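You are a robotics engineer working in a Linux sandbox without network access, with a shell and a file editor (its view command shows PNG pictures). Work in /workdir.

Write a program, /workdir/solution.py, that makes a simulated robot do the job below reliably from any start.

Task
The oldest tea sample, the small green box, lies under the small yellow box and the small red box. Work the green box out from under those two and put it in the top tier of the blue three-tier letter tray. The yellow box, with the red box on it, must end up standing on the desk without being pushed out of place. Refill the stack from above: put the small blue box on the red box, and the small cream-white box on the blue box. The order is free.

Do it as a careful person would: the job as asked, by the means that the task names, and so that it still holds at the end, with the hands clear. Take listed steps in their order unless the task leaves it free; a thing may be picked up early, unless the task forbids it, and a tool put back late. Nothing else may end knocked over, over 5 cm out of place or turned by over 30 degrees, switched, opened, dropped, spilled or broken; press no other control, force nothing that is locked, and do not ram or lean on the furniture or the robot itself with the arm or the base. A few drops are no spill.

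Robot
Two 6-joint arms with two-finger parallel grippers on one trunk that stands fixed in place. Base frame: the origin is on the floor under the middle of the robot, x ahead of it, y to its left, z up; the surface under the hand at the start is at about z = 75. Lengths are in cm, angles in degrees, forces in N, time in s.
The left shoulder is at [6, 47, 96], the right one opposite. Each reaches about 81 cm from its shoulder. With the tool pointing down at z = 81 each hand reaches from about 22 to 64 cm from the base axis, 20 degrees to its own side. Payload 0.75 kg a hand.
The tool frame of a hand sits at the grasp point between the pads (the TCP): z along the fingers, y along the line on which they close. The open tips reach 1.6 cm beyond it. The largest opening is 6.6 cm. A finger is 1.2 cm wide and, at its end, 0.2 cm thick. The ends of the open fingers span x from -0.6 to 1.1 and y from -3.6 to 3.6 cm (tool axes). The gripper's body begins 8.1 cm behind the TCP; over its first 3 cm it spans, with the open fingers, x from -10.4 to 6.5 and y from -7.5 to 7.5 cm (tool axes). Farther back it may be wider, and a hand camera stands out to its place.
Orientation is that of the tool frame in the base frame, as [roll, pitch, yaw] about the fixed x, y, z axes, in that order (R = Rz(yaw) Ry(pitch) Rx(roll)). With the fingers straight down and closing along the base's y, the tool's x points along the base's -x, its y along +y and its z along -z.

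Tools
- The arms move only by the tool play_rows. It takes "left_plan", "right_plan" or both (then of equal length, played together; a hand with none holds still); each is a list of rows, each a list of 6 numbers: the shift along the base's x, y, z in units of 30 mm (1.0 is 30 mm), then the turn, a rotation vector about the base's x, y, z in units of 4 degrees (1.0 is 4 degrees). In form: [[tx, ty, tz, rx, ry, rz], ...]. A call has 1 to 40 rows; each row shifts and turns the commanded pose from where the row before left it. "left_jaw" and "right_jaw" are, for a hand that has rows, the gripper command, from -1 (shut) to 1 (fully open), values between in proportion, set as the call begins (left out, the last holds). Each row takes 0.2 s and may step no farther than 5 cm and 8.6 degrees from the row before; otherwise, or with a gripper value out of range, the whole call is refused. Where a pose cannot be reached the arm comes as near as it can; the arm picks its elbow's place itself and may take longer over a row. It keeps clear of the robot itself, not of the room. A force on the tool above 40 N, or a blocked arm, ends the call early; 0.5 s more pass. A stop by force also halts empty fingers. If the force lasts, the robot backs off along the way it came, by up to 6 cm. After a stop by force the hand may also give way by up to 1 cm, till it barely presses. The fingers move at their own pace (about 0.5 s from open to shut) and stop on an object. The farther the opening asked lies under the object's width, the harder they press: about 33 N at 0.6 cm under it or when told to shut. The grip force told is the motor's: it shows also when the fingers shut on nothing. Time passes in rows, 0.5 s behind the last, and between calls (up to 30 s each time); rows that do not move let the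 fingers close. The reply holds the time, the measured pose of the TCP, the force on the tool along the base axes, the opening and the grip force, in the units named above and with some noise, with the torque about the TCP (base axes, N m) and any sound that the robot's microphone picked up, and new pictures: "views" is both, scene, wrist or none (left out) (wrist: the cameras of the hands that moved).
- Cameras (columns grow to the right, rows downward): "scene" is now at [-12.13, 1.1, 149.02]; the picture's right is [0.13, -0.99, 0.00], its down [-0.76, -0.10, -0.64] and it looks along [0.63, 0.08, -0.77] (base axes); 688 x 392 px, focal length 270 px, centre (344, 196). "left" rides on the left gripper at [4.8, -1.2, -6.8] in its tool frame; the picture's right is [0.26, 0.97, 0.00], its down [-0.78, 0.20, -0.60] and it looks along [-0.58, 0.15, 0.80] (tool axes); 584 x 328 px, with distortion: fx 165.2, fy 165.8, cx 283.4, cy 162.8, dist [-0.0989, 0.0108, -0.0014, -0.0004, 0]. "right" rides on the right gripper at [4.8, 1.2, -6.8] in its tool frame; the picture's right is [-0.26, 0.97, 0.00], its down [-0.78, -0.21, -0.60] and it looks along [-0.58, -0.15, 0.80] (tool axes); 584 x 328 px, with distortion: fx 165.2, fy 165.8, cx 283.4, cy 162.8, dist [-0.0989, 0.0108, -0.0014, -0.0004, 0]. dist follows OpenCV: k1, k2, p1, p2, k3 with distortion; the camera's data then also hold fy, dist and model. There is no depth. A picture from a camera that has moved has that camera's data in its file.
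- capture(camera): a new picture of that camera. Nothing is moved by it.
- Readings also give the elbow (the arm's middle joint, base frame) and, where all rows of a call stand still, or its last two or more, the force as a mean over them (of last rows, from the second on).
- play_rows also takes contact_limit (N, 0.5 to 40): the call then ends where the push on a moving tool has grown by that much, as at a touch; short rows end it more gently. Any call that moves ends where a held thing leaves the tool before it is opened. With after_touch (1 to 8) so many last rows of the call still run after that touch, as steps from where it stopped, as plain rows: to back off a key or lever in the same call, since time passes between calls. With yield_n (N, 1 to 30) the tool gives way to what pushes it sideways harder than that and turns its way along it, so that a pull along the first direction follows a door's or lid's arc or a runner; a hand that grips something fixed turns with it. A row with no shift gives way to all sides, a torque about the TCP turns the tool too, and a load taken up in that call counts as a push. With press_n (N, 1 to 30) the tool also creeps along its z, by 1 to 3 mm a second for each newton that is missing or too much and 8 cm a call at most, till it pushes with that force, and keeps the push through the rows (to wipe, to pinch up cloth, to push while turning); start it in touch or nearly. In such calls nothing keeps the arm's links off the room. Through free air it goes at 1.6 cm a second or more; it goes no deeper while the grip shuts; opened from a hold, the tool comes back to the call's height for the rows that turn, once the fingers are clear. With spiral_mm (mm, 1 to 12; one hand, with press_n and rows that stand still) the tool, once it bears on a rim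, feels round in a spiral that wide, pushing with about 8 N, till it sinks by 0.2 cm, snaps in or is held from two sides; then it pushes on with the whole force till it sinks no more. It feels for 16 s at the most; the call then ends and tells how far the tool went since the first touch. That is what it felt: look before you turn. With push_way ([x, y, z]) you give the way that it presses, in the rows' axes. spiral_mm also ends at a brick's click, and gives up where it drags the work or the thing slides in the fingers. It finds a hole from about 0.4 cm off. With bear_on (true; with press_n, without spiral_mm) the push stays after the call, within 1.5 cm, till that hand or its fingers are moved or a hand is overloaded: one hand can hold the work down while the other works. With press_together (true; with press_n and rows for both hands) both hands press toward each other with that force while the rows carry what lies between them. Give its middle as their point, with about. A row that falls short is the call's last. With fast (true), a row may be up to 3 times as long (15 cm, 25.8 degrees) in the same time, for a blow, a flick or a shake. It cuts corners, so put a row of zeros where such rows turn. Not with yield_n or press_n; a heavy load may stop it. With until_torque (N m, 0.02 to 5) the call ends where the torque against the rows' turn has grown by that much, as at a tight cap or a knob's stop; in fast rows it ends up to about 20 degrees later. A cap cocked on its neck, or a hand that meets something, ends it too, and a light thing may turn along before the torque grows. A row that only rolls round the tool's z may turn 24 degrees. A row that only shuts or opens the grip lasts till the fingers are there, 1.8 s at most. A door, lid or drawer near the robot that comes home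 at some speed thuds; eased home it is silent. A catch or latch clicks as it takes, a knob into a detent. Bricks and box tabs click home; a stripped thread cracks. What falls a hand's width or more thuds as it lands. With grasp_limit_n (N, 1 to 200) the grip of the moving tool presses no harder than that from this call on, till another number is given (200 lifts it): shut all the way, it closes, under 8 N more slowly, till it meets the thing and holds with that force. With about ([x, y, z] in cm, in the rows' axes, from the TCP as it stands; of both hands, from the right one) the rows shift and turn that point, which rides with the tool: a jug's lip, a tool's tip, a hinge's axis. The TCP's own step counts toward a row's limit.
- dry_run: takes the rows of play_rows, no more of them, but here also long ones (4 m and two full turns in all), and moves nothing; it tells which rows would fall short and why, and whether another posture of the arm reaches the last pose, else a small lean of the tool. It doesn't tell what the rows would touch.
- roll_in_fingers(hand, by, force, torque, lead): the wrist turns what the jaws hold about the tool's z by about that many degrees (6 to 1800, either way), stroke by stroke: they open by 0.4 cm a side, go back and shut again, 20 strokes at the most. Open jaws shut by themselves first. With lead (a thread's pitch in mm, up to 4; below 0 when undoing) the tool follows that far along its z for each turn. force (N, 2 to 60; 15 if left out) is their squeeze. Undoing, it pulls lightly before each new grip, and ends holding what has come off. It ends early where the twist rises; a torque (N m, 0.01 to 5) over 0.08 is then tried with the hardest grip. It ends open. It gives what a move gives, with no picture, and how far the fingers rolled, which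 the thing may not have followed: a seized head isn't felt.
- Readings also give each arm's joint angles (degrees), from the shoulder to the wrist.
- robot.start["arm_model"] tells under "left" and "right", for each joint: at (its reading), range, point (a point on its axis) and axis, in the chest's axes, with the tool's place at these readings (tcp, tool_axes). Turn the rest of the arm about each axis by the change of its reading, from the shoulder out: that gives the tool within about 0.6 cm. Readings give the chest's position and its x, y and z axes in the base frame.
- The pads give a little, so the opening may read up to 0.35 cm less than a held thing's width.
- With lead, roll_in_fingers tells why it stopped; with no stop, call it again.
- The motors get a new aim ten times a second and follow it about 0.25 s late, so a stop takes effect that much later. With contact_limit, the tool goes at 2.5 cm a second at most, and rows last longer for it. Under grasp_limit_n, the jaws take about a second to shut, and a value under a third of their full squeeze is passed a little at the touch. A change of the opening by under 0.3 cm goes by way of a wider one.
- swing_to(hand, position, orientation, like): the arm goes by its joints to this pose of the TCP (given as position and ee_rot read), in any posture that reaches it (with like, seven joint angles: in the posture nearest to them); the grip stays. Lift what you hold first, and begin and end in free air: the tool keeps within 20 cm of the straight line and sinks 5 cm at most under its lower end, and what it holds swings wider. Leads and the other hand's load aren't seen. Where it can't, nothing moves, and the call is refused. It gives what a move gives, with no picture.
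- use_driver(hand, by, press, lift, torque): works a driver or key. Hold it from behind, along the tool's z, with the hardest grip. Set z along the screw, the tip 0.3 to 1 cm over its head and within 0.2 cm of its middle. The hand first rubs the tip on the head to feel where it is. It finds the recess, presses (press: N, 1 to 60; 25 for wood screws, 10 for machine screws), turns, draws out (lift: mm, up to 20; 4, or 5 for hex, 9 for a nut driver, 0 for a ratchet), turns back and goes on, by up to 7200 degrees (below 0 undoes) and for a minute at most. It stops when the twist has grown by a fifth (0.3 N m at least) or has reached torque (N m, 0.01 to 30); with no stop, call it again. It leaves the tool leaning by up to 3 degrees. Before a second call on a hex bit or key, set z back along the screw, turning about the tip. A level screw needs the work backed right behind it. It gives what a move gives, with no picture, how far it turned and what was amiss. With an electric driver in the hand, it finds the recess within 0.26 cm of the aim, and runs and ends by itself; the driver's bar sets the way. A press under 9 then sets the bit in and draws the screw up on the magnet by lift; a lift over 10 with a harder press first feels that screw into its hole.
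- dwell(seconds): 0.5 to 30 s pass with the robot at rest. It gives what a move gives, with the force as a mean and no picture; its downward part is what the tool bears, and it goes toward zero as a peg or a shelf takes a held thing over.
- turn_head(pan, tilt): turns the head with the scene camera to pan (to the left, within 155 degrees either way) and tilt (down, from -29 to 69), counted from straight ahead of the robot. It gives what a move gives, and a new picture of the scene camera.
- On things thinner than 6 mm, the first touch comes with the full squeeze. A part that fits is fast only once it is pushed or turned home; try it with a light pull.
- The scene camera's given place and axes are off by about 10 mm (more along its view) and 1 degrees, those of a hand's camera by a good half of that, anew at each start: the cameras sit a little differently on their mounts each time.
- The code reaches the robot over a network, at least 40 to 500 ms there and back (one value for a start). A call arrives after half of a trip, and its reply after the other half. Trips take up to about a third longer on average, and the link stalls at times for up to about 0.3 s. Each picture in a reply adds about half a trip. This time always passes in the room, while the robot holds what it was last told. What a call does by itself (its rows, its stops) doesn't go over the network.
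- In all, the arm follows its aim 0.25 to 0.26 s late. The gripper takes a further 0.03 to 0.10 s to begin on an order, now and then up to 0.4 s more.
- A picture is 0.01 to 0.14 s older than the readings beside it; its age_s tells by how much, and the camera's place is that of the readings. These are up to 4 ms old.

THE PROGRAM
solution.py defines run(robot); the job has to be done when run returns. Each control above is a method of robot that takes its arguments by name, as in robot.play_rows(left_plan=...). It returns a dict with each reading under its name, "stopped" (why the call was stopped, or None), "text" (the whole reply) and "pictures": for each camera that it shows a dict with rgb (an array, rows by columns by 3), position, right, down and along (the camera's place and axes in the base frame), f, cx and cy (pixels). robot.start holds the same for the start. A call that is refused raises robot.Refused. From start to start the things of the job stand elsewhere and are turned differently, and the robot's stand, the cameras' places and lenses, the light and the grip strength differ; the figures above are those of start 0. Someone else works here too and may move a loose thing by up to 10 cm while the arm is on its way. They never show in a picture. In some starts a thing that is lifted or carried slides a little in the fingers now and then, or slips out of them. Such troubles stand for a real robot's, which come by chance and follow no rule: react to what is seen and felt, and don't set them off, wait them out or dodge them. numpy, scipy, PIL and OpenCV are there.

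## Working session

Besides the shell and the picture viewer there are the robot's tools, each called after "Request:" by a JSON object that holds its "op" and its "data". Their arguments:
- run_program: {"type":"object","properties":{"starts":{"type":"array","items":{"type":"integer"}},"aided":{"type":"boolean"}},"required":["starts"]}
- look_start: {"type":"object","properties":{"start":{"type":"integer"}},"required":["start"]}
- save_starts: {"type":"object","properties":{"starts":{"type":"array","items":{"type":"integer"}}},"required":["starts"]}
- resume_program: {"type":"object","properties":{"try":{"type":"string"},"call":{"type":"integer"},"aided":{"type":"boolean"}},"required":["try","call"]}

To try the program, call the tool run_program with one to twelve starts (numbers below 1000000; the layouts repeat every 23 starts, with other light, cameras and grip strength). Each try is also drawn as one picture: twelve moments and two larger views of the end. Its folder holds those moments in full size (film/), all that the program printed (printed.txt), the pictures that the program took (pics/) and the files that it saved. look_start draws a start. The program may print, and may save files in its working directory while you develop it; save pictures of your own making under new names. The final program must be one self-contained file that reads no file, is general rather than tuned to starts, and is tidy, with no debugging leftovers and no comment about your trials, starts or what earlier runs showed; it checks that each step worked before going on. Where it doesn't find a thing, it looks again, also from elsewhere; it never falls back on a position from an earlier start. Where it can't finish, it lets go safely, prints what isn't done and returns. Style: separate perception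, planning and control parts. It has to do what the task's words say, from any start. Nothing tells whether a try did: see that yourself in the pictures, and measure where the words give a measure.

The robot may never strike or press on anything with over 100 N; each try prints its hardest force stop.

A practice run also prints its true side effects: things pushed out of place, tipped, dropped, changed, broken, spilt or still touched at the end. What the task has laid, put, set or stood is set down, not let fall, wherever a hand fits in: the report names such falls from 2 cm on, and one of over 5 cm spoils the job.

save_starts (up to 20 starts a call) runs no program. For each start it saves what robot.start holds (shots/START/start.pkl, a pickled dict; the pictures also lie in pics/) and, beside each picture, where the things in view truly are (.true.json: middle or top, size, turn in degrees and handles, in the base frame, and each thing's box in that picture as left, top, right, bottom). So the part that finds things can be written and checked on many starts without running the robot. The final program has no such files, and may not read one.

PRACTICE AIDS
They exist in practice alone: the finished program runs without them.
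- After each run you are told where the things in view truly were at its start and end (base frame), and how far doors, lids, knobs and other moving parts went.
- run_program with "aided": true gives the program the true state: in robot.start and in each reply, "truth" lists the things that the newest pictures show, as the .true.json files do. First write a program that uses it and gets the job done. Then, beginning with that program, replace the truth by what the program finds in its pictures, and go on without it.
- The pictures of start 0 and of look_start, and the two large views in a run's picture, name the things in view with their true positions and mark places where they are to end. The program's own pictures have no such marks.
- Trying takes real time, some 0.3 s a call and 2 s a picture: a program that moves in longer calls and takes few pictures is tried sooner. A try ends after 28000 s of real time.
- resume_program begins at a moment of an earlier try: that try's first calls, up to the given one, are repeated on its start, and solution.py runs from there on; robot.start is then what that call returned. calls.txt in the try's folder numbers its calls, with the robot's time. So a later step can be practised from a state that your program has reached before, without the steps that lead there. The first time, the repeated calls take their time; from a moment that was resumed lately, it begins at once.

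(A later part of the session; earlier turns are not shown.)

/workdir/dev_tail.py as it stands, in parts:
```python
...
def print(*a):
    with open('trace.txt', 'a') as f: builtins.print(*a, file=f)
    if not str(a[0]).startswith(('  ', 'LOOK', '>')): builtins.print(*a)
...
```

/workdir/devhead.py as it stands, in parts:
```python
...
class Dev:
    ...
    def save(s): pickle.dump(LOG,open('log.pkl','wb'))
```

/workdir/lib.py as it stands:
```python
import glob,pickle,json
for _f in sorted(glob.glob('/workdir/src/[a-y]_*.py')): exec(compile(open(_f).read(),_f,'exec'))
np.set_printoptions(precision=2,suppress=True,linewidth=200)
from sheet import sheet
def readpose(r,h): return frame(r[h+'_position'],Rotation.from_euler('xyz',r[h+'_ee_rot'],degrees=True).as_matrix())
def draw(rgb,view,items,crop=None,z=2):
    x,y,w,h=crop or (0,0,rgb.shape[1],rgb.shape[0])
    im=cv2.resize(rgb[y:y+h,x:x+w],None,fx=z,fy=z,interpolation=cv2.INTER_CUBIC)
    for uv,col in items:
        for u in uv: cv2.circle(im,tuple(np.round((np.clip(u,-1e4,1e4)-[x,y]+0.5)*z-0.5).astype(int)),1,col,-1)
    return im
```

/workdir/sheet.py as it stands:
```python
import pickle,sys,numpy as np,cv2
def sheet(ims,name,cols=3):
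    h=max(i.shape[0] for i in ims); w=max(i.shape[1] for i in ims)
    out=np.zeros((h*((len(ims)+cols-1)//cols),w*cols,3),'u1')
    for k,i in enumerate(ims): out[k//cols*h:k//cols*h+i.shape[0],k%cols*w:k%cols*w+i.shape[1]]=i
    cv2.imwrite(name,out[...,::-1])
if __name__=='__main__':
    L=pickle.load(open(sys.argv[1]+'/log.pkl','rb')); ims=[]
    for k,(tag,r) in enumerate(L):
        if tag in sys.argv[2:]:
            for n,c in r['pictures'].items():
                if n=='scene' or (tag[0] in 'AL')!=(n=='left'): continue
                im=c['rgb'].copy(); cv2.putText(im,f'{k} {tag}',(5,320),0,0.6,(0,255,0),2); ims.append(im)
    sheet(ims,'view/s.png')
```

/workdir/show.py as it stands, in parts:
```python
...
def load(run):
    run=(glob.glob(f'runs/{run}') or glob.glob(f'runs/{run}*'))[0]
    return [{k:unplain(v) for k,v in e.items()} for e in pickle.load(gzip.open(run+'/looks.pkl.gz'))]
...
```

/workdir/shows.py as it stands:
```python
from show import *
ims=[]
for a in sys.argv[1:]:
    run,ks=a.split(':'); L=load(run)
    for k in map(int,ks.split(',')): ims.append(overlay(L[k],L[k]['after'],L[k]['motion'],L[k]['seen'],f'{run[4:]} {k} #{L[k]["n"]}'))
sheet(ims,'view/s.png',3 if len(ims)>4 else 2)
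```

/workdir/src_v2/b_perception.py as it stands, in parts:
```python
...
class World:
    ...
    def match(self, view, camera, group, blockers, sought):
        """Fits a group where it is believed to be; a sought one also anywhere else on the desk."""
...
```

```bash
cd /workdir && head -70 runs/026_start106/trace.txt; cat show.py; ls runs/026_start106 runs/026_start106/film; python3 shows.py 026_start106:5,6,7,8
```

```text
> work
> calibrate left
> calibrate right
> search 
  #1 t4 l n10 to (32.00 31.00 107.00 az-0.0 t0.0) miss [-0.11  0.24  0.66] [-0.6 -0.   0.1] F[11. -8.  8.] w6.60  
  #2 t7 r n8 to (30.00 -33.00 107.00 az-0.0 t0.0) miss [-0.19 -0.15  0.26] [ 0.4 -0.1 -0.2] F[11.  7.  7.] w6.60  
LOOK 0 #3 [ 0.48  0.37 -0.45 -0.2  -0.67  0.57] green[s0.94 n50 32.0 6.6 1] blue[s1.00 n27 41.3 -12.8 -8] white[s0.90 n29 23.2 -12.8 31] tray[s0.92 n155 65.4 3.3 0] cpu 7.0
  #4 t19 r n11 to (34.00 -9.00 101.00 az-0.0 t-5.0) miss [ 0.31 -0.18 -0.63] [-0.5 -0.1  0. ] F[-13. -16.  -7.] w6.60  
LOOK 1 #5 [-0.13  0.34  0.28  3.16  0.81 -1.42] green[s0.97 n89 32.0 6.1 0] blue[s1.00 n27 41.2 -13.2 -9] white[s1.00 n25 23.2 -13.2 31] tray[s0.90 n64 65.3 2.6 -0] cpu 0.6
> ease
> stand_by
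  #6 t25 r n16 to (24.38 6.09 90.79 az0.4 t50.0) miss [-0.2   0.03 -0.43] [-1.2 -0.3  0.3] F[0. 4. 5.] w6.60  
LOOK 2 #7 [-0.16 -0.23 -0.84 -1.51  1.33 -2.15] tray[s0.97 n105 65.1 2.9 0] green[s1.00 n58 32.1 6.2 -0] blue[s0.98 n48 41.3 -13.2 -10] cpu 0.8
  #8 t31 l n12 to (32.54 6.14 96.45 az0.4 t-10.0) miss [-0.01  0.35 -0.78] [ 0.5 -0.2 -0.1] F[-13.  18.  -6.] w6.60  
> take left yellow Grasp(flip=0, tilt=-10, back=-0.5, up=1.7, lean=0)
  #9 t32 l n1 to (32.57 6.16 96.45 az-0.2 t-10.0) miss [-0.    0.01 -0.3 ] [0.4 0.2 0.2] F[-14.  20.  -6.] w6.60  
LOOK 3 #10 [ 0.21  0.21  0.15  0.44  0.04 -2.9 ] tray[s0.91 n61 65.2 2.6 -0] green[s1.00 n36 32.1 6.0 0] blue[s1.00 n14 41.2 -13.1 -10] white[s0.96 n26 23.1 -13.2 30] cpu 0.9
  #11 t35 l n2 to (32.62 6.01 93.25 az0.4 t-10.0) miss [-0.13 -0.09 -0.11] [ 0.2  0.5 -0.4] F[ 4. -4.  6.] w6.60  
LOOK 4 #12 [ 0.    0.03  0.01 -0.27  0.13 -0.07] tray[s0.97 n61 65.1 2.6 0] green[s1.00 n36 32.1 6.0 0] blue[s1.00 n11 41.3 -13.1 -10] white[s0.96 n22 23.1 -13.4 31] cpu 0.8
  #13 t38 l n2 to (32.61 6.04 90.95 az0.2 t-10.0) miss [-0.01 -0.17  0.13] [-0.2 -0.1  0.3] F[ 4. -5.  6.] w6.60  
  #14 t40 l n1 to (32.61 6.04 90.95 az0.2 t-10.0) miss [-0.05 -0.05 -0.09] [-0.  -0.  -0.2] F[ 6. -7.  6.] w6.60  
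LOOK 5 #15 [-0.02 -0.   -0.03 -0.14  0.01 -0.05] tray[s0.95 n53 65.1 2.7 0] green[s1.00 n36 32.1 6.1 0] white[s0.90 n18 23.2 -13.4 30] cpu 0.7
  #16 t43 l n4 to (32.55 6.01 88.96 az0.1 t-10.0) miss [ 0.01 -0.07  0.31] [-0.3 -0.3 -0.1] F[ 4. -5.  6.] w6.60  
  #17 t45 l n4 to (32.58 6.03 87.12 az0.1 t-10.0) miss [0.02 0.02 0.17] [ 0.1 -0.1 -0.1] F[ 4. -5.  6.] w6.60  
  #18 t47 l n4 to (32.61 6.04 85.29 az0.1 t-10.0) miss [ 0.04 -0.1   0.22] [-0.5 -0.3  0. ] F[ 3. -5.  6.] w6.60  
  #19 t48 l n4 to (32.63 6.06 83.45 az0.0 t-10.0) miss [ 0.06 -0.08  0.17] [-0.  -0.1  0.1] F[ 3. -5.  5.] w6.60  
  #20 jaw l 0.0 -> w5.81 moved [ 0.    0.02 -0.04 -0.11  0.19 -0.18] F[-3.  3.  4.] 14.8
  #21 t53 l n4 to (32.70 6.00 85.58 az-0.1 t-10.1) miss [ 0.04 -0.04 -0.11] [-0.3 -0.1 -0.1] F[ -3.   3. -10.] w5.81  
> pull
   held yellow [-0.05 -0.   -0.07  0.07  0.53 -0.42]
LOOK 6 #22 [0. 0. 0. 0. 0. 0.]  cpu 0.3
  #23 t56 l n6 to (36.42 6.06 85.53 az-0.4 t-9.5) miss [-0.26  0.24 -0.43] [0.1 0.5 0.3] F[-15.  18.  -1.] w5.81  
  #24 t58 l n1 to (36.42 6.06 85.53 az-0.4 t-9.5) miss [-0.06  0.21 -0.34] [0.5 0.3 0.1] F[-16.  19.  -1.] w5.81  
  #25 t59 l n1 to (36.42 6.06 85.53 az-0.4 t-9.5) miss [ 0.28 -0.12  0.24] [-0.  -0.3 -0.2] F[ 3. -3. -4.] w5.81  
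   held yellow [-0.26  0.05  1.25 -0.83 -1.06 -0.41]
LOOK 7 #26 [-0.09  0.12 -0.04 -0.17 -0.18 -0.46] tray[s0.88 n15 65.4 2.7 1] green[s0.91 n9 32.1 6.1 -1] blue[s1.00 n20 41.2 -13.3 -9] cpu 0.5
  #27 t63 l n2 to (36.60 6.04 86.80 az-1.1 t-9.1) miss [ 0.24 -0.35  0.48] [-0.8 -0.6  0. ] F[  9. -10.  -5.] w5.81  
  #28 t65 l n7 to (32.55 6.11 86.80 az-1.8 t-10.6) miss [0.06 0.24 0.02] [0.3 0.1 0.3] F[ 15. -19.  -2.] w5.81  
> lower left 
  #29 t67 l n2 to (32.55 6.11 85.80 az-1.8 t-10.6) miss [ 0.11 -0.05  0.07] [-0.2 -0.2 -0. ] F[ 4. -4.  6.] w5.81  
  #30 t68 l n4 to (32.55 6.11 84.40 az-1.8 t-10.6) miss [ 0.03 -0.14  0.35] [-0.2 -0.2 -0. ] F[ 4. -5.  5.] w5.81  
  #32 jaw l 6.6 -> w6.60 moved [-0.12  0.11  0.    0.28  0.41 -0.06] F[-2.  3.  1.] 0.0
> withdraw left
  #33 t74 l n4 to (32.07 6.20 88.10 az-1.9 t-10.9) miss [ 0.03 -0.01 -0.29] [0.1 0.3 0.1] F[-2.  4. -9.] w6.60  
  #34 t76 l n4 to (31.80 6.20 91.31 az-1.8 t-11.2) miss [-0.16 -0.06 -0.09] [-0.2 -0.   0. ] F[-2.  4. -9.] w6.60  
  #35 t77 l n4 to (31.34 6.15 94.72 az-1.8 t-11.2) miss [ 0.06  0.08 -0.15] [0. 0. 0.] F[-2.  4. -9.] w6.60  
> TROUBLE pull the yellow box slid in the fingers
the yellow box slid in the fingers
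> ease
> stand_by
  #36 t79 l n3 to (32.56 6.11 96.45 az-1.1 t-10.0) miss [-0.22 -0.22 -0.19] [ 0.6  0.3 -0.4] F[-14.  19.  -6.] w6.60  
> take left yellow Grasp(flip=0, tilt=-10, back=-0.5, up=1.7, lean=0)
  #37 t80 l n1 to (32.56 6.11 96.45 az-1.1 t-10.0) miss [ 0.05 -0.07  0.03] [0.4 0.2 0. ] F[ 15. -22.   4.] w6.60  
LOOK 8 #38 [ 0.08 -0.3  -0.03  0.54 -0.16  0.53] tray[s0.91 n63 65.1 2.4 0] blue[s1.00 n18 41.1 -13.2 -8] white[s1.00 n26 23.1 -13.3 30] cpu 0.9
  #39 t84 l n2 to (32.56 6.11 93.25 az-1.1 t-10.0) miss [-0.06  0.02  0.41] [-0.3 -0.4  0.4] F[ 14. -21.   2.] w6.60  
LOOK 9 #40 [-0.01  0.08 -0.03 -0.44  0.14 -0.06] tray[s0.95 n59 65.1 2.5 0] blue[s1.00 n15 41.2 -13.3 -8] white[s0.96 n23 23.1 -13.4 30] cpu 0.9
> TROUBLE take the red box is not seen where it was
the red box is not seen where it was
> search 
  #41 t89 l n12 to (32.00 31.00 107.00 az-0.0 t0.0) miss [ 0.34 -0.21  0.72] [-1.3 -0.6 -0.3] F[11. -8.  6.] w6.60  
  #42 t94 r n17 to (30.00 -33.00 107.00 az-0.0 t0.0) miss [0.27 0.33 0.89] [ 0.4  0.2 -1. ] F[ 1.  2. -8.] w6.60  
LOOK 10 #43 [ 0.59 -0.24 -0.18 -0.18 -0.47  0.55] tray[s0.92 n155 65.3 2.7 0] blue[s1.00 n27 41.2 -13.4 -8] white[s0.95 n28 23.1 -13.4 31] cpu 0.9
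  #44 t100 r n11 to (34.00 -9.00 101.00 az-0.0 t-5.0) miss [ 0.07 -0.29 -0.84] [-0.5  0.5 -0.3] F[-12. -16.  -7.] w6.60  
LOOK 11 #45 [ 0.08 -0.09  0.73  2.21 -1.72 -0.02] tray[s0.91 n72 65.2 2.4 0] blue[s1.00 n27 41.2 -13.7 -9] white[s1.00 n21 23.2 -13.6 31] cpu 1.4
  #46 t106 r n13 to (36.00 -16.00 99.00 az50.0 t15.0) miss [-0.24  0.14  0.25] [-0.1  1.2  0.3] F[11. 14.  3.] w6.60  
LOOK 12 #47 [-0.03 -0.02 -0.01  1.39 -2.1  -1.23] tray[s0.90 n144 65.2 2.4 1] blue[s1.00 n30 41.3 -13.7 -9] cpu 0.8
  #48 t112 r n14 to (25.00 3.00 99.00 az-0.0 t45.0) miss [ 0.04  0.02 -0.51] [-1.5 -1.2  0. ] F[ -1. -19.  -3.] w6.60  
LOOK 13 #49 [-0.1  -0.11 -0.63 -1.23  3.84 -0.02] tray[s1.00 n121 65.2 2.4 1] blue[s1.00 n49 41.3 -13.6 -9] cpu 1.0
  #50 t118 r n12 to (50.00 -7.00 108.00 az25.0 t45.0) miss [-0.01  0.16 -0.2 ] [ 0.   1.5 -0.2] F[-13. -14.  -6.] w6.60  
LOOK 14 #51 [ 0.07 -0.05  0.87  2.23 -1.71 -0.06] tray[s1.00 n103 65.2 2.5 1] cpu 0.2
from lib import *
import gzip,sys
def unplain(x):
    if isinstance(x,list): return [unplain(v) for v in x]
    if isinstance(x,tuple) and x and isinstance(x[0],str):
        if x[0]=='World':
            W=World(); W.things={k:unplain(v) for k,v in x[1].items()}; W.groups=x[2]; W.lost=x[3]; return W
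        if x[0]=='Thing': return globals()[x[1]](*x[2:])
        if x[0]=='Guess': return Guess(*x[1:])
    return x
def load(run):
    run=(glob.glob(f'runs/{run}') or glob.glob(f'runs/{run}*'))[0]
    return [{k:unplain(v) for k,v in e.items()} for e in pickle.load(gzip.open(run+'/looks.pkl.gz'))]
def viewof(e):
    v=View(e['picture']); v.free_depth=e['depth'].astype('f4'); return v
def overlay(e,W,motion,seen,label='',z=1):
    v=viewof(e); C=motion@e['camera'].pose; items=[]
    for th in W.placed():
        p=th.edges(C[:3,3])[0]; p=p[v.shows(C,p,[PLATE]+W.placed())]
        if len(p): items.append((v.project(C,p),(0,255,0) if th.colour in seen else (255,0,255)))
    for th in e['held']: items.append((v.project(C,th.edges(C[:3,3])[0]),(0,255,255)))
    im=draw(e['picture']['rgb'],v,items,None,z)[:328*z,:584*z].copy(); cv2.putText(im,label,(5,320*z),0,0.6,(0,255,0),2); return im
if __name__=='__main__':
    L=load(sys.argv[1]); ks=[int(a) for a in sys.argv[2:]] or range(len(L))
    sheet([overlay(L[k],L[k]['after'],L[k]['motion'],L[k]['seen'],f'{k} #{L[k]["n"]}') for k in ks],'view/s.png',3 if len(ks)>4 else 2)
runs/026_start106:
calls.pkl
calls.txt
film
film.png
looks.pkl.gz
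pics
printed.txt
solution.py
trace.txt

runs/026_start106/film:
00_0s.png
01_19s.png
02_43s.png
03_59s.png
04_77s.png
05_94s.png
06_113s.png
07_133s.png
08_162s.png
09_192s.png
10_239s.png
11_271s.png
```

View /workdir/view/s.png

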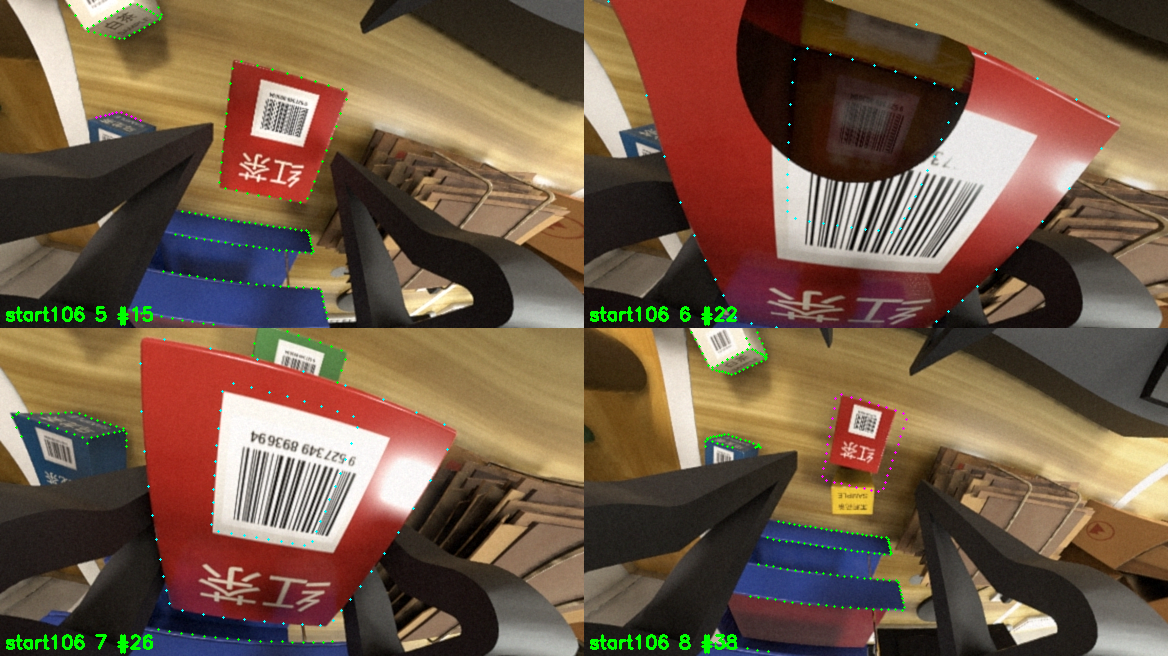

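```bash
cd /workdir && python3 -c "
import pickle
C=pickle.load(open('runs/026_start106/calls.pkl','rb'))
for i in range(20,34):
    n,kw,r=C[i]
    print(i,n,len(kw.get('left_plan',[])),r['time_s'],r['left_width'],r['left_gripper_force'],r['left_position'],r['stopped'],[ (k,v) for k,v in r.items() if 'hear' in k or 'sound' in k])
print(C[25][2]['text'])
print(C[30][2]['text'])
"; cat runs/026_start106/printed.txt | head -30
python3 -c "
from PIL import Image
a=[Image.open('runs/026_start106/film/'+n) for n in ('03_59s.png','04_77s.png')]
print(a[0].size)
w,h=a[0].size
im=Image.new('RGB',(2*w,h)); im.paste(a[0],(0,0)); im.paste(a[1],(w,0)); im.save('view/s2.png')"
```

```text
20 play_rows 6 50.7 5.81 14.8 [32.51, 5.76, 83.46] None []
21 play_rows 7 52.6 5.81 14.5 [32.55, 5.72, 85.35] None []
22 play_rows 2 53.6 5.81 14.3 [32.61, 5.68, 85.42] None []
23 play_rows 9 56.3 5.81 14.5 [35.97, 6.06, 84.98] None []
24 play_rows 3 57.5 5.81 14.6 [36.17, 6.03, 85.07] None []
25 play_rows 4 59.4 5.81 14.1 [36.51, 5.7, 85.65] None []
26 play_rows 2 60.3 5.81 13.7 [36.51, 5.68, 85.68] None []
27 play_rows 5 62.7 5.81 14.4 [36.75, 5.33, 87.19] None []
28 play_rows 9 65.1 5.81 14.1 [32.52, 5.98, 86.73] None []
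29 play_rows 5 66.7 5.81 13.4 [32.57, 5.69, 85.78] None []
30 play_rows 6 68.4 5.81 13.7 [32.49, 5.6, 84.66] None []
31 play_rows 3 69.6 5.81 13.8 [32.4, 5.72, 84.51] None []
32 play_rows 6 71.7 6.6 0.0 [32.28, 5.83, 84.51] None []
33 play_rows 7 73.7 6.6 0.1 [32.01, 5.83, 87.72] None []
time_s: 59.4
left_position: [36.51, 5.7, 85.65]
left_ee_rot: [-179.9, -9.1, -177.6]
left_wrist_force: [6.9, -7.0, -3.8]
left_mean force: [2.83, -2.6, -4.47]
left_ft_torque: [0.32, 0.22, -0.09]
left_width: 5.81
left_gripper_force: 14.1
left_joint angles: [50.7, 42.0, 0.0, 65.3, 7.5, 78.3, 51.2]
left_elbow: [21.5, 27.99, 114.29]
right_position: [24.21, 5.63, 89.45]
right_ee_rot: [-172.3, 50.9, -174.8]
right_wrist_force: [0.0, -3.0, 2.1]
right_mean force: [0.03, -2.6, 1.53]
right_ft_torque: [-0.01, 0.02, -0.06]
right_width: 6.6
right_gripper_force: 0.1
right_joint angles: [87.2, 46.5, 0.0, 63.8, -52.6, 78.9, 100.9]
right_elbow: [7.29, -21.21, 112.29]
left joints allow a turn about the tool's z of: [220.0, -120.0]
chest position: [-0.0, -0.01, 96.0]
chest axes: [[1.0, 0.0, 0.0], [0.0, 1.0, 0.0], [0.0, 0.0, 1.0]]
head pan, tilt: [0.0, 52.0]
time_s: 68.4
left_position: [32.49, 5.6, 84.66]
left_ee_rot: [-179.1, -10.4, -178.5]
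left_wrist_force: [4.5, -4.1, 6.4]
left_mean force: [4.04, -4.87, 5.38]
left_ft_torque: [0.37, 0.13, -0.07]
left_width: 5.81
left_gripper_force: 13.7
left_joint angles: [53.7, 38.1, 0.0, 74.8, 9.5, 72.6, 52.0]
left_elbow: [19.69, 28.29, 115.9]
right_position: [24.21, 5.63, 89.39]
right_ee_rot: [-172.2, 50.9, -174.7]
right_wrist_force: [-0.5, -2.5, 2.6]
right_mean force: [0.11, -2.32, 1.13]
right_ft_torque: [-0.04, -0.01, -0.05]
right_width: 6.6
right_gripper_force: 0.1
right_joint angles: [87.2, 46.6, 0.0, 63.8, -52.7, 78.9, 100.9]
right_elbow: [7.29, -21.21, 112.29]
left joints allow a turn about the tool's z of: [220.0, -120.0]
chest position: [-0.0, -0.01, 96.0]
chest axes: [[1.0, 0.0, 0.0], [0.0, 1.0, 0.0], [0.0, 0.0, 1.0]]
head pan, tilt: [0.0, 52.0]
the yellow box slid in the fingers
the red box is not seen where it was
not found: green, yellow
the left arm did not get through
the left arm did not get through
the left arm did not get through
the left arm did not get through
the left arm did not get through
the left arm did not get through
the left arm did not get through
the left arm did not get through
the left arm did not get through
the left arm did not get through
the left arm did not get through
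the left arm did not get through
the left arm did not get through
the left arm did not get through
the left arm did not get through
the left arm did not get through
the left arm did not get through
Not done: the green box does not stand on the tray.
Not done: the yellow box does not stand on the desk.
Not done: the red box does not stand on the yellow.
Not done: the blue box does not stand on the red.
Not done: the white box does not stand on the blue.
(640, 400)
```

View /workdir/view/s2.png

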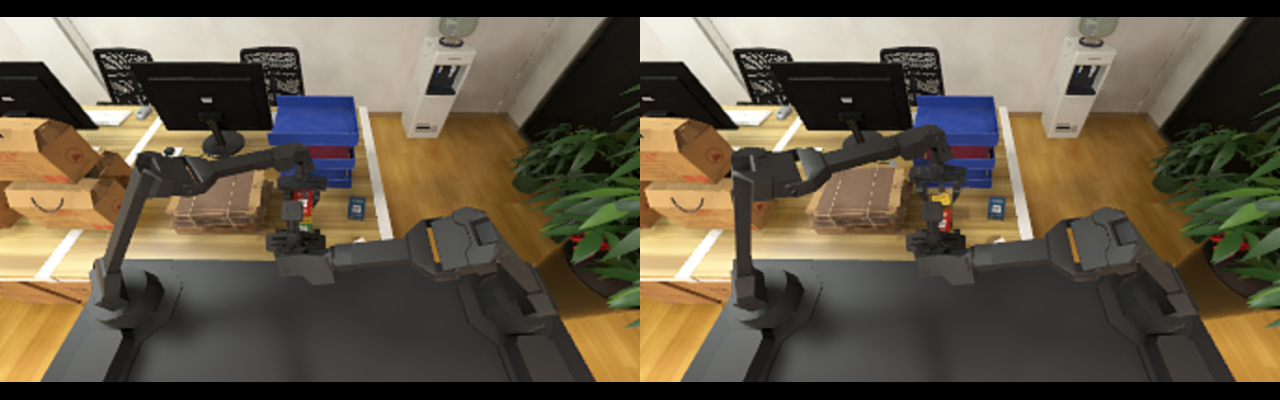

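```bash
cd /workdir && sed -n 20,34p runs/026_start106/calls.txt | cut -c1-150; cat > solution.py <<'E'
def run(robot):
    r = robot.play_rows(left_plan=[[0]*6], views="both")
    print(r["time_s"], r["left_position"], r["left_width"])
    for t in r.get("truth", []):
        print(t)
E
```

```text
20 50.7 s play_rows
21 52.6 s play_rows
22 53.6 s play_rows
23 56.3 s play_rows
24 57.5 s play_rows
25 59.4 s play_rows
26 60.3 s play_rows
27 62.7 s play_rows
28 65.1 s play_rows
29 66.7 s play_rows
30 68.4 s play_rows
31 69.6 s play_rows
32 71.7 s play_rows
33 73.7 s play_rows
34 75.5 s play_rows
```

Request:
{"op": "resume_program", "data": {"try": "026_start106", "call": 26, "aided": true}}

```text
start 106: the program ran to its end; ended at 61 s after 1 calls; force stops 0; side effects: sample d2 was pushed out of place; sample d2 is still touched; sample a2 is still touched; sample a2 does not stay where it was left; picture: runs/027_start106/film.png
truly, at the start (base frame, cm): tea sample box middle [32.0, 5.8, 77.2], turned -90.0 degrees; out-tray stack upper tier top [65.0, 2.5, 97.0], turned -90.0 degrees; tea sample box middle [41.2, -13.4, 77.2], turned -99.0 degrees; tea sample box middle [32.0, 5.8, 86.2], turned -90.0 degrees; tea sample box middle [23.2, -13.4, 77.2], turned 121.0 degrees; tea sample box middle [32.0, 5.8, 81.7], turned -90.0 degrees; tied bundle of flat boxes middle [42.5, 36.0, 82.5], turned -86.0 degrees; red ledger middle [65.0, 3.0, 87.4], turned -90.0 degrees; out-tray stack middle [65.0, 2.5, 88.3], turned -90.0 degrees; flat gift box middle [43.4, 34.6, 77.8], turned -94.0 degrees
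truly, at the end (base frame, cm): tea sample box middle [32.0, 5.8, 77.2], turned -90.0 degrees; out-tray stack upper tier top [65.0, 2.5, 97.0], turned -90.0 degrees; tea sample box middle [41.2, -13.4, 77.2], turned -99.0 degrees; tea sample box middle [36.0, 5.6, 87.2], turned -90.0 degrees; tea sample box middle [23.2, -13.4, 77.2], turned 121.0 degrees; tea sample box middle [36.6, 5.8, 81.6], turned -91.0 degrees; red ledger middle [65.0, 3.0, 87.4], turned -90.0 degrees; out-tray stack middle [65.0, 2.5, 88.3], turned -90.0 degrees; flat gift box middle [43.4, 34.6, 77.8], turned -94.0 degrees; tied bundle of flat boxes middle [42.5, 36.0, 82.5], turned -86.0 degrees; flat gift box middle [42.4, 35.3, 76.2], turned -90.0 degrees; flat gift box middle [42.5, 35.6, 75.4], turned -90.0 degrees; flat gift box middle [43.4, 36.1, 77.0], turned -87.0 degrees
61.1 [36.51, 5.67, 85.71] 5.81
{'name': 'tea sample box', 'centre': [32.0, 5.8, 77.2], 'size': [6.0, 7.5, 4.5], 'yaw': -90.0, 'tilt': 0, 'foot_top_z': [75.0, 79.5]}
{'name': 'out-tray stack upper tier', 'top': [65.0, 2.5, 97.0], 'size': [28.0, 22.0], 'yaw': -90.0}
{'name': 'tea sample box', 'centre': [41.2, -13.4, 77.2], 'size': [6.0, 7.5, 4.5], 'yaw': -99.0, 'tilt': 0, 'foot_top_z': [75.0, 79.5]}
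{'name': 'tea sample box', 'centre': [36.0, 5.6, 87.2], 'size': [6.0, 7.5, 4.5], 'yaw': -90.0, 'tilt': 2, 'foot_top_z': [84.8, 89.6]}
{'name': 'tea sample box', 'centre': [23.2, -13.4, 77.2], 'size': [6.0, 7.5, 4.5], 'yaw': 121.0, 'tilt': 0, 'foot_top_z': [75.0, 79.5]}
{'name': 'tea sample box', 'centre': [36.5, 5.8, 81.6], 'size': [6.0, 7.5, 4.5], 'yaw': -91.0, 'tilt': 16, 'foot_top_z': [78.4, 84.8]}
{'name': 'red ledger', 'centre': [65.0, 3.0, 87.4], 'size': [27.0, 21.0, 2.5], 'yaw': -90.0, 'tilt': 0, 'foot_top_z': [86.2, 88.7]}
{'name': 'out-tray stack', 'centre': [65.0, 2.5, 88.3], 'size': [30.0, 24.0, 26.6], 'yaw': -90.0, 'tilt': 0, 'foot_top_z': [75.0, 101.6]}
{'name': 'flat gift box', 'centre': [43.4, 34.6, 77.8], 'size': [30.0, 23.0, 0.8], 'yaw': -94.0, 'tilt': 0, 'foot_top_z': [77.4, 78.2]}
{'name': 'tied bundle of flat boxes', 'centre': [42.5, 36.0, 82.5], 'size': [30.0, 23.0, 8.7], 'yaw': -86.0, 'tilt': 0, 'foot_top_z': [78.2, 86.9]}
{'name': 'flat gift box', 'centre': [42.4, 35.3, 76.2], 'size': [30.0, 23.0, 0.8], 'yaw': -90.0, 'tilt': 0, 'foot_top_z': [75.8, 76.6]}
{'name': 'flat gift box', 'centre': [42.5, 35.6, 75.4], 'size': [30.0, 23.0, 0.8], 'yaw': -90.0, 'tilt': 0, 'foot_top_z': [75.0, 75.8]}
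{'name': 'flat gift box', 'centre': [43.4, 36.1, 77.0], 'size': [30.0, 23.0, 0.8], 'yaw': -87.0, 'tilt': 0, 'foot_top_z': [76.6, 77.4]}
```

```bash
cd /workdir && ./build.sh && cat t_slides.py && cat lib.py && cat build.sh && python3 - <<'E'
import glob,re
import numpy as np
for run in sorted(glob.glob('runs/0[01]*')+glob.glob('runs/02[56]*')):
    try: L=open(run+'/trace.txt').read().splitlines()
    except: continue
    out=[];ph=''
    for l in L:
        if l.startswith('> '): ph=l.split()[1]
        m=re.match(r'\s+held (\w+) \[(.*)\]',l)
        if m:
            v=np.array(m.group(2).split(),float)
            if np.linalg.norm(v[:3])>0.55 or abs(v[4])>6: out.append('%s/%s d%.1f(z%.1f) p%.0f'%(m.group(1),ph,np.linalg.norm(v[:3]),v[2],v[4]))
        if 'slipped' in l or '!!' in l and 'left' in l and 'tool' in l: out.append(l.strip()[:60])
    if out: print(run[5:],out)
E
```

```text
import glob,re,sys,numpy as np
n=0
for f in sorted(glob.glob('runs/%s/trace.txt'%(sys.argv[1] if len(sys.argv)>1 else '*'))):
    T=open(f).read()
    if 'FAULT' in T: continue
    n+=1; out=[]; step=''
    for l in T.splitlines():
        if l.startswith('> ') and 'TROUBLE' not in l: step=l.split()[1]
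        m=re.match(r'\s+held (\w+) (None|\[(.*)\])',l)
        if m:
            if m[2]=='None': out.append(f'{m[1]}:{step}:None')
            else:
                d=np.array(m[3].split(),float)
                if np.linalg.norm(d[:3])>0.45 or abs(d[4])>6: out.append('%s:%s:(%.1f %.1f p%.0f)'%(m[1],step,d[0],d[2],d[4]))
    if out: print(f[5:-10],*out)
print(n)
import glob,pickle,json
for _f in sorted(glob.glob('/workdir/src/[a-y]_*.py')): exec(compile(open(_f).read(),_f,'exec'))
np.set_printoptions(precision=2,suppress=True,linewidth=200)
from sheet import sheet
def readpose(r,h): return frame(r[h+'_position'],Rotation.from_euler('xyz',r[h+'_ee_rot'],degrees=True).as_matrix())
def draw(rgb,view,items,crop=None,z=2):
    x,y,w,h=crop or (0,0,rgb.shape[1],rgb.shape[0])
    im=cv2.resize(rgb[y:y+h,x:x+w],None,fx=z,fy=z,interpolation=cv2.INTER_CUBIC)
    for uv,col in items:
        for u in uv: cv2.circle(im,tuple(np.round((np.clip(u,-1e4,1e4)-[x,y]+0.5)*z-0.5).astype(int)),1,col,-1)
    return im
#!/bin/bash
cd /workdir; cat src/[a-y]_*.py > solution.py
[ "$1" = final ] || cat dev_tail.py >> solution.py
python3 -c "import solution"
012_start2 ['white/put d0.7(z-0.6) p-11', 'white/put d0.7(z0.6) p11']
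013_start28 ['white/put d0.6(z-0.5) p-12', 'white/put d0.9(z0.9) p12']
013_start32 ['blue/put d0.7(z0.7) p0', 'white/put d0.3(z0.2) p9']
013_start34 ['blue/put d0.4(z0.3) p7']
014_start24 ['yellow/restore d0.5(z0.1) p-11']
014_start29 ['yellow/restore d0.2(z0.1) p-7']
014_start36 ['green/put d0.4(z0.3) p6', 'white/put d0.4(z0.1) p-12']
015_start38 ['white/put d0.6(z0.6) p-1']
016_start43 ['green/put d0.3(z0.1) p12']
016_start44 ['yellow/restore d1.3(z1.0) p-2']
017_start43 ['blue/put d0.6(z0.6) p0']
017_start51 ['green/put d2.4(z0.3) p-22', 'green/put d2.6(z-2.5) p18', 'green/put d2.4(z-1.8) p8', 'green/put d1.0(z-1.0) p-6', 'green/put d3.4(z1.7) p-2', 'green/put d1.9(z-1.5) p-4', 'green/put d0.7(z0.5) p-3']
018_start49 ['yellow/pull d1.5(z1.5) p3', 'white/put d0.4(z-0.4) p-39', 'white/put d1.6(z1.5) p82', 'white/put d0.6(z-0.2) p-20', 'white/put d0.7(z0.7) p19']
018_start51 ['blue/put d0.4(z0.4) p8', 'white/put d0.6(z0.5) p1']
019_start53 ['blue/put d1.3(z1.2) p-6']
019_start57 ['yellow/pull d0.7(z0.7) p1', 'blue/put d1.0(z0.7) p-2']
019_start60 ['green/put d0.5(z0.4) p8']
019_start63 ['green/put d0.5(z0.3) p12']
019_start66 ['green/put d0.3(z0.3) p6', 'blue/put d0.5(z0.5) p-8', 'white/put d1.5(z1.4) p3']
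025_start100 ['white/put d0.9(z0.8) p10']
025_start104 ['green/put d0.4(z0.2) p7']
025_start106 ['white/put d0.7(z0.5) p1']
025_start108 ['white/put d0.6(z0.3) p-1']
025_start111 ['green/put d1.3(z-0.9) p3', 'white/put d0.7(z0.5) p-0', 'white/put d0.9(z0.7) p-1']
026_start106 ['yellow/pull d1.3(z1.2) p-1']
026_start112 ['green/put d0.6(z0.3) p14', 'blue/put d0.6(z0.6) p1']
026_start113 ['green/put d2.7(z0.8) p48']
026_start115 ['green/put d0.5(z0.4) p7', 'white/put d0.7(z0.6) p0', 'white/put d0.6(z0.5) p-0']
```

```bash
cd /workdir && python3 t_slides.py | tail -70; grep -l "slipped\|slid in" runs/*/printed.txt; sed -n '/> pull/,/> put/p' runs/018_start49/trace.txt | cut -c1-170 | head -60
```

```text
012_start2 white:put:(0.2 -0.6 p-11) white:put:(-0.1 0.6 p11)
013_start24 green:put:(0.0 0.5 p3)
013_start28 white:put:(0.3 -0.5 p-12) white:put:(-0.1 0.9 p12)
013_start32 blue:put:(-0.1 0.7 p0) blue:put:(-0.0 0.5 p2) white:put:(0.1 0.2 p9)
013_start34 blue:put:(0.2 0.3 p7)
014_start24 yellow:restore:(-0.5 0.1 p-11)
014_start29 yellow:restore:(-0.1 0.1 p-7)
014_start36 green:put:(0.3 0.3 p6) white:put:(0.3 0.1 p-12)
015_start38 white:put:(0.3 0.6 p-1)
016_start43 green:put:(0.3 0.1 p12)
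016_start44 yellow:pull:None yellow:pull:None yellow:restore:None yellow:restore:None yellow:restore:(-0.7 1.0 p-2)
017_start43 blue:put:(0.2 0.6 p0)
017_start44 white:put:(0.1 0.4 p2)
017_start51 green:put:(2.4 0.3 p-22) green:put:(-0.5 -2.5 p18) green:put:(-1.7 -1.8 p8) green:put:None green:put:None green:put:None green:put:None green:put:None green:put:None green:put:(-0.3 -1.0 p-6) green:put:None green:put:None green:put:(3.0 1.7 p-2) green:put:(-1.1 -1.5 p-4) green:put:(0.5 0.5 p-3)
018_start49 yellow:pull:(-0.1 1.5 p3) yellow:pull:(-0.1 0.5 p1) white:put:(0.1 -0.4 p-39) white:put:(0.6 1.5 p82) white:put:(0.5 -0.2 p-20) white:put:(-0.1 0.7 p19)
018_start51 blue:put:(0.0 0.4 p8) white:put:(0.2 0.5 p1)
019_start53 blue:put:(0.7 1.2 p-6)
019_start57 yellow:pull:(-0.2 0.7 p1) blue:put:(0.7 0.7 p-2)
019_start60 green:put:(0.3 0.4 p8)
019_start63 green:put:(0.4 0.3 p12)
019_start66 green:put:(0.1 0.3 p6) blue:put:(0.1 0.5 p-8) white:put:(0.3 1.4 p3)
022_start69 white:put:(0.4 0.5 p-3)
025_start100 blue:put:(0.0 0.5 p-0) white:put:(0.3 0.8 p10)
025_start101 yellow:pull:None yellow:pull:None yellow:restore:None
025_start104 green:put:(0.3 0.2 p7) blue:put:(0.1 0.5 p2)
025_start106 blue:put:(0.3 0.4 p-1) white:put:(0.5 0.5 p1)
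025_start108 white:put:(0.5 0.3 p-1)
025_start111 green:put:(-0.9 -0.9 p3) white:put:(0.4 0.5 p-0) white:put:(0.6 0.7 p-1)
026_start106 yellow:pull:(-0.3 1.2 p-1)
026_start112 green:put:(0.5 0.3 p14) blue:put:(0.0 0.6 p1)
026_start113 green:put:(2.5 0.8 p48)
026_start115 green:put:(0.3 0.4 p7) white:put:(0.4 0.6 p0) white:put:(0.3 0.5 p-0)
026_start118 yellow:pull:None yellow:pull:None yellow:restore:None white:put:(0.1 0.5 p-0)
79
runs/018_start49/printed.txt
runs/020_start64/printed.txt
runs/020_start68/printed.txt
runs/020_start70/printed.txt
runs/020_start73/printed.txt
runs/021_start64/printed.txt
runs/021_start65/printed.txt
runs/021_start69/printed.txt
runs/021_start73/printed.txt
runs/021_start74/printed.txt
runs/021_start76/printed.txt
runs/022_start64/printed.txt
runs/022_start67/printed.txt
runs/022_start73/printed.txt
runs/022_start76/printed.txt
runs/022_start77/printed.txt
runs/022_start79/printed.txt
runs/022_start80/printed.txt
runs/022_start81/printed.txt
runs/022_start84/printed.txt
runs/024_start60/printed.txt
runs/026_start106/printed.txt
> pull
  #21 t56 l n6 to (36.21 6.51 85.36 az-0.5 t-9.9) miss [-0.21 -0.09  0.01] [-0.4  0.4 -0.2] F[-16.  17.   3.] w5.89  
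  #22 t57 l n1 to (36.21 6.51 85.36 az-0.5 t-9.9) miss [0.18 0.03 0.12] [ 0.1 -0.3 -0.1] F[-15.  18.  -1.] w5.89  
  #23 t59 l n1 to (36.21 6.51 85.36 az-0.5 t-9.9) miss [ 0.15  0.09 -0.05] [ 0.  -0.2  0.3] F[ 3. -3.  4.] w5.89  
   held yellow [-0.11  0.06  1.52 -0.09  3.04  0.14]
LOOK 6 #24 [-0.03  0.    0.04  0.08 -0.07 -0.08] tray[s0.89 n17 64.9 2.9 1] cpu 0.3
> TROUBLE pull the yellow box has slid in the fingers
the yellow box has slid in the fingers
> put_back
> pull
  #51 t109 l n6 to (36.04 6.36 85.34 az-0.7 t-9.9) miss [-0.34  0.06 -0.34] [0.2 0.2 0.1] F[-16.  19.  -1.] w5.82  
  #52 t111 l n1 to (36.04 6.36 85.34 az-0.7 t-9.9) miss [-0.09  0.06 -0.37] [ 0.6  0.4 -0.4] F[-16.  19.  -1.] w5.82  
  #53 t112 l n1 to (36.04 6.36 85.34 az-0.7 t-9.9) miss [ 0.02  0.18 -0.25] [ 0.6  0.4 -0.2] F[ 13. -16.  -4.] w5.82  
   held yellow [-0.09  0.08  0.51  0.68  0.65  0.36]
LOOK 11 #54 [-0.    0.   -0.    0.14  0.01 -0.06] tray[s0.79 n15 64.8 2.9 1] cpu 0.4
  #55 t115 l n2 to (36.01 6.26 85.86 az-0.5 t-9.3) miss [ 0.15  0.09 -0.11] [-0.2  0.1  0.3] F[ 5. -4. -6.] w5.82  
  #56 t116 l n1 to (36.01 6.26 85.86 az-0.5 t-9.3) miss [ 0.09 -0.12  0.11] [-0.2 -0.2  0. ] F[-3.  4. -9.] w5.82  
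   held yellow [-0.01  0.    0.   -0.01 -0.09  0.12]
LOOK 12 #57 [-0.01 -0.   -0.01 -0.08  0.04  0.06] tray[s0.90 n19 64.8 2.9 1] cpu 0.3
> stand_by
> take right green Grasp(flip=0, tilt=50, back=2.5, up=1.7, lean=4)
  #58 t120 r n3 to (28.60 6.50 87.50 az-0.8 t50.0) miss [-0.13 -0.11 -0.1 ] [-0.5  0.1 -0.1] F[ -3. -20.   3.] w6.59  
LOOK 13 #59 [-0.29 -0.03  0.15  0.27 -0.02 -0.38] tray[s0.90 n14 64.8 3.0 -0] green[s1.00 n34 32.1 6.4 -1] blue[s1.00 n31 44.3 -4.0 160] white[s1.00 n21 25.9 -18.1 15] cp
  #60 t123 r n2 to (29.26 6.40 84.31 az-0.9 t50.0) miss [-0.06 -0.06 -0.1 ] [ 0.2 -0.1  0.1] F[-1.  3.  4.] w6.59  
LOOK 14 #61 [-0.   -0.01  0.01  0.14 -0.11 -0.06] tray[s1.00 n40 64.9 3.0 -0] green[s1.00 n36 32.1 6.4 -0] blue[s0.96 n22 44.3 -4.0 159] white[s0.93 n13 25.9 -18.1 15] cp
  #62 t126 r n2 to (29.42 6.40 82.02 az-0.5 t50.0) miss [-0.   -0.05  0.16] [ 0.1 -0.1 -0.3] F[ -3. -16.   5.] w6.59  
  #63 t128 r n1 to (29.42 6.40 82.02 az-0.5 t50.0) miss [0.02 0.05 0.13] [ 0.1 -0.2 -0.1] F[ -3. -13.   5.] w6.59  
  #64 t129 r n1 to (29.42 6.40 82.02 az-0.5 t50.0) miss [0.08 0.12 0.07] [0.3 0.  0.3] F[-0.  4.  4.] w6.59  
LOOK 15 #65 [ 0.02 -0.03 -0.05  0.02 -0.07 -0.06] tray[s0.97 n26 65.0 2.9 1] green[s0.96 n40 32.1 6.4 -0] blue[s0.90 n9 44.2 -3.9 160] white[s1.00 n9 25.9 -18.1 15] cpu 0
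  #66 t132 r n3 to (29.57 6.43 80.48 az-0.3 t50.0) miss [-0.04 -0.07  0.03] [-0.2  0.4 -0.1] F[ -4. -17.   6.] w6.59  
  #67 t134 r n3 to (29.63 6.39 78.95 az-0.4 t50.0) miss [0.07 0.12 0.35] [ 0.5 -0.2 -0. ] F[ -3. -14.   6.] w6.59  
  #68 t135 r n1 to (29.63 6.39 78.95 az-0.4 t50.0) miss [0.09 0.13 0.2 ] [ 0.8 -0.2 -0.3] F[-1. -1.  4.] w6.59  
  #69 jaw r 0.0 -> w5.82 moved [ 0.03  0.03  0.   -0.04 -0.2   0.22] F[-0.  4.  4.] 14.5
  #70 t139 r n1 to (29.75 6.54 79.50 az-0.5 t50.4) miss [-0.04  0.09 -0.21] [-0.2  0.3  0.1] F[ 1.  1. -8.] w5.82  
  #71 t141 r n4 to (29.78 9.38 79.54 az3.5 t50.4) miss [ 0.14 -0.31 -0.3 ] [-0.6  0.1 -0.4] F[ -3. -22.   6.] w5.82  
  #72 t142 r n1 to (29.78 9.38 79.54 az3.5 t50.4) miss [0.   0.17 0.07] [ 0.2 -0.   0. ] F[ 0.  2. -7.] w5.82  
  #73 t145 r n8 to (29.87 13.76 79.60 az13.5 t50.6) miss [-0.27 -0.13 -0.13] [-0.   0.2  0. ] F[ -5. -24.   6.] w5.82  
  #74 t146 r n1 to (29.87 13.76 79.60 az13.5 t50.6) miss [0.06 0.05 0.09] [0.3 0.2 0.3] F[ -4. -19.   5.] w5.82  
  #75 t149 r n7 to (29.61 14.09 84.05 az16.6 t50.6) miss [ 0.2   0.19 -0.05] [ 0.1  0.1 -0.1] F[ 4. 29. -8.] w5.82  
  #76 t152 r n9 to (24.91 14.07 87.55 az16.6 t50.6) miss [ 0.06  0.27 -0.26] [-0.2 -0.2  0.3] F[ 3. 28. -7.] w5.82  
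  #77 t153 r n1 to (24.91 14.07 87.55 az16.6 t50.6) miss [-0.07 -0.35 -0.38] [-0.7  0.2 -0.4] F[ 2. 28. -7.] w5.82  
  #78 t154 r n1 to (24.91 14.07 87.55 az16.6 t50.6) miss [-0.07  0.1   0.3 ] [ 0.2  0.1 -0.1] F[-0. -1. -7.] w5.82  
> restore
   held yellow [-0.01  0.02  0.   -0.26 -0.11  0.02]
LOOK 16 #79 [0. 0. 0. 0. 0. 0.]  cpu 0.1
  #80 t161 l n9 to (32.20 6.30 82.37 az-0.3 t-9.5) miss [-0.08  0.25  0.11] [ 0.3 -0.1  0.3] F[ 4. -4.  5.] w5.82  
  #81 t162 l n1 to (32.20 6.30 82.37 az-0.3 t-9.5) miss [-0.06  0.07 -0.15] [-0.1  0.  -0.2] F[-10.  15.   2.] w5.82  
> lower left 
  #82 t164 l n4 to (32.20 6.30 80.37 az-0.3 t-9.5) miss [-0.02 -0.07  0.09] [0.  0.1 0. ] F[ 1. -1.  4.] w5.82  
  #83 t166 l n4 to (32.20 6.30 78.97 az-0.3 t-9.5) miss [ 0.03 -0.09  0.43] [-0.4 -0.2  0.1] F[ 5. -7. 10.] w5.82  
  #85 jaw l 6.6 -> w6.59 moved [ 0.03  0.02 -0.01  0.1  -0.2  -0.02] F[ 1. -1.  0.] 0.1
> withdraw left
  #86 t172 l n4 to (31.96 6.23 82.89 az-0.3 t-9.1) miss [-0.04  0.32 -0.87] [ 0.7  0.8 -0.1] F[-1.  3. -9.] w6.59  
  #87 t174 l n4 to (31.62 6.55 85.52 az-0.4 t-9.9) miss [-0.1  -0.07 -0.11] [ 0.3  0.3 -0.1] F[-1.  2. -9.] w6.59  
  #88 t176 l n4 to (31.22 6.48 88.91 az-0.4 t-10.2) miss [ 0.06  0.07 -0.27] [ 0.1 -0.   0.1] F[-1.  1. -9.] w6.59  
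> inspect left yellow
  #89 t179 l n9 to (28.24 0.56 88.64 az-0.4 t-10.2) miss [-0.12  0.09 -0.14] [0.8 0.2 0.1] F[ 3. -6.  6.] w6.59  
LOOK 17 #90 [-0.03 -0.19  0.12  0.53  0.6   0.22] tray[s0.93 n51 64.8 3.0 -0] blue[s0.87 n28 44.2 -4.0 160] white[s1.00 n30 25.9 -17.9 16] yellow[s0.70 n32 31.8 6.4 -1] c
   singly ('yellow', array([31.85,  6.35]), 0) ('red', array([31.81,  6.41]), -1)
> deliver right
```

```bash
cd /workdir && python3 - <<'E'
import pickle
C=pickle.load(open('runs/026_start106/calls.pkl','rb'))
calls=[(n,kw) for n,kw,r in C[19:27]]
for n,kw in calls: print({k:(len(v) if isinstance(v,list) else v) for k,v in kw.items()})
src='CALLS=%r\n'%calls+'''
DEEPER=0.8
def run(robot):
    rows=CALLS[0][1]['left_plan']
    moving=[r for r in rows if any(r)]
    for r in moving: r[2]-=DEEPER/3/len(moving)
    for n,kw in CALLS:
        r=getattr(robot,n)(**kw)
        print(r["time_s"], r["left_position"], r["left_width"], r["stopped"])
    r = robot.play_rows(left_plan=[[0]*6]*10, right_plan=[[0]*6]*10, views="both")
    for t in r.get("truth", []):
        if 'tea' in t['name'] and t['centre'][1]>0: print(t['centre'],t['tilt'])
'''
open('solution.py','w').write(src)
E
```

```text
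{'left_plan': 6}
{'left_plan': 6, 'grasp_limit_n': 15.0, 'left_jaw': -1.0}
{'left_plan': 7}
{'left_plan': 2, 'views': 'wrist'}
{'left_plan': 9}
{'left_plan': 3}
{'left_plan': 4}
{'left_plan': 2, 'views': 'wrist'}
```

Request:
{"op": "resume_program", "data": {"try": "026_start106", "call": 18, "aided": true}}

```text
start 106: the program ran to its end; ended at 62 s after 9 calls; force stops 0; side effects: sample a2 was pushed out of place; sample a2 is still touched; picture: runs/028_start106/film.png
truly, at the start (base frame, cm): tea sample box middle [32.0, 5.8, 77.2], turned -90.0 degrees; out-tray stack upper tier top [65.0, 2.5, 97.0], turned -90.0 degrees; tea sample box middle [41.2, -13.4, 77.2], turned -99.0 degrees; tea sample box middle [32.0, 5.8, 86.2], turned -90.0 degrees; tea sample box middle [23.2, -13.4, 77.2], turned 121.0 degrees; tea sample box middle [32.0, 5.8, 81.7], turned -90.0 degrees; tied bundle of flat boxes middle [42.5, 36.0, 82.5], turned -86.0 degrees; red ledger middle [65.0, 3.0, 87.4], turned -90.0 degrees; out-tray stack middle [65.0, 2.5, 88.3], turned -90.0 degrees; flat gift box middle [43.4, 34.6, 77.8], turned -94.0 degrees
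truly, at the end (base frame, cm): tea sample box middle [32.0, 5.7, 77.2], turned -90.0 degrees; out-tray stack upper tier top [65.0, 2.5, 97.0], turned -90.0 degrees; tea sample box middle [41.2, -13.4, 77.2], turned -99.0 degrees; tea sample box middle [35.8, 5.7, 88.1], turned -91.0 degrees; tea sample box middle [23.2, -13.4, 77.2], turned 121.0 degrees; tea sample box middle [35.8, 5.8, 83.6], turned -91.0 degrees; red ledger middle [65.0, 3.0, 87.4], turned -90.0 degrees; out-tray stack middle [65.0, 2.5, 88.3], turned -90.0 degrees; flat gift box middle [43.4, 34.6, 77.8], turned -94.0 degrees; tied bundle of flat boxes middle [42.5, 36.0, 82.5], turned -86.0 degrees; flat gift box middle [42.4, 35.3, 76.2], turned -90.0 degrees; flat gift box middle [42.5, 35.6, 75.4], turned -90.0 degrees; flat gift box middle [43.4, 36.1, 77.0], turned -87.0 degrees
48.5 [32.59, 5.75, 82.7] 6.6 None
50.6 [32.58, 5.77, 82.61] 5.81 None
52.6 [32.52, 5.8, 84.59] 5.81 None
53.6 [32.55, 5.78, 84.64] 5.81 None
55.9 [35.96, 5.99, 84.22] 5.81 None
57.1 [36.16, 5.97, 84.3] 5.81 None
58.5 [36.29, 5.91, 84.44] 5.81 None
59.4 [36.31, 5.88, 84.49] 5.81 None
[32.0, 5.7, 77.2] 0
[35.8, 5.7, 88.1] 1
[35.8, 5.8, 83.6] 1
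```

```bash
cd /workdir && sed -i 's/^DEEPER=0.8/DEEPER=0.0/' solution.py
```

```text
(no output)
```

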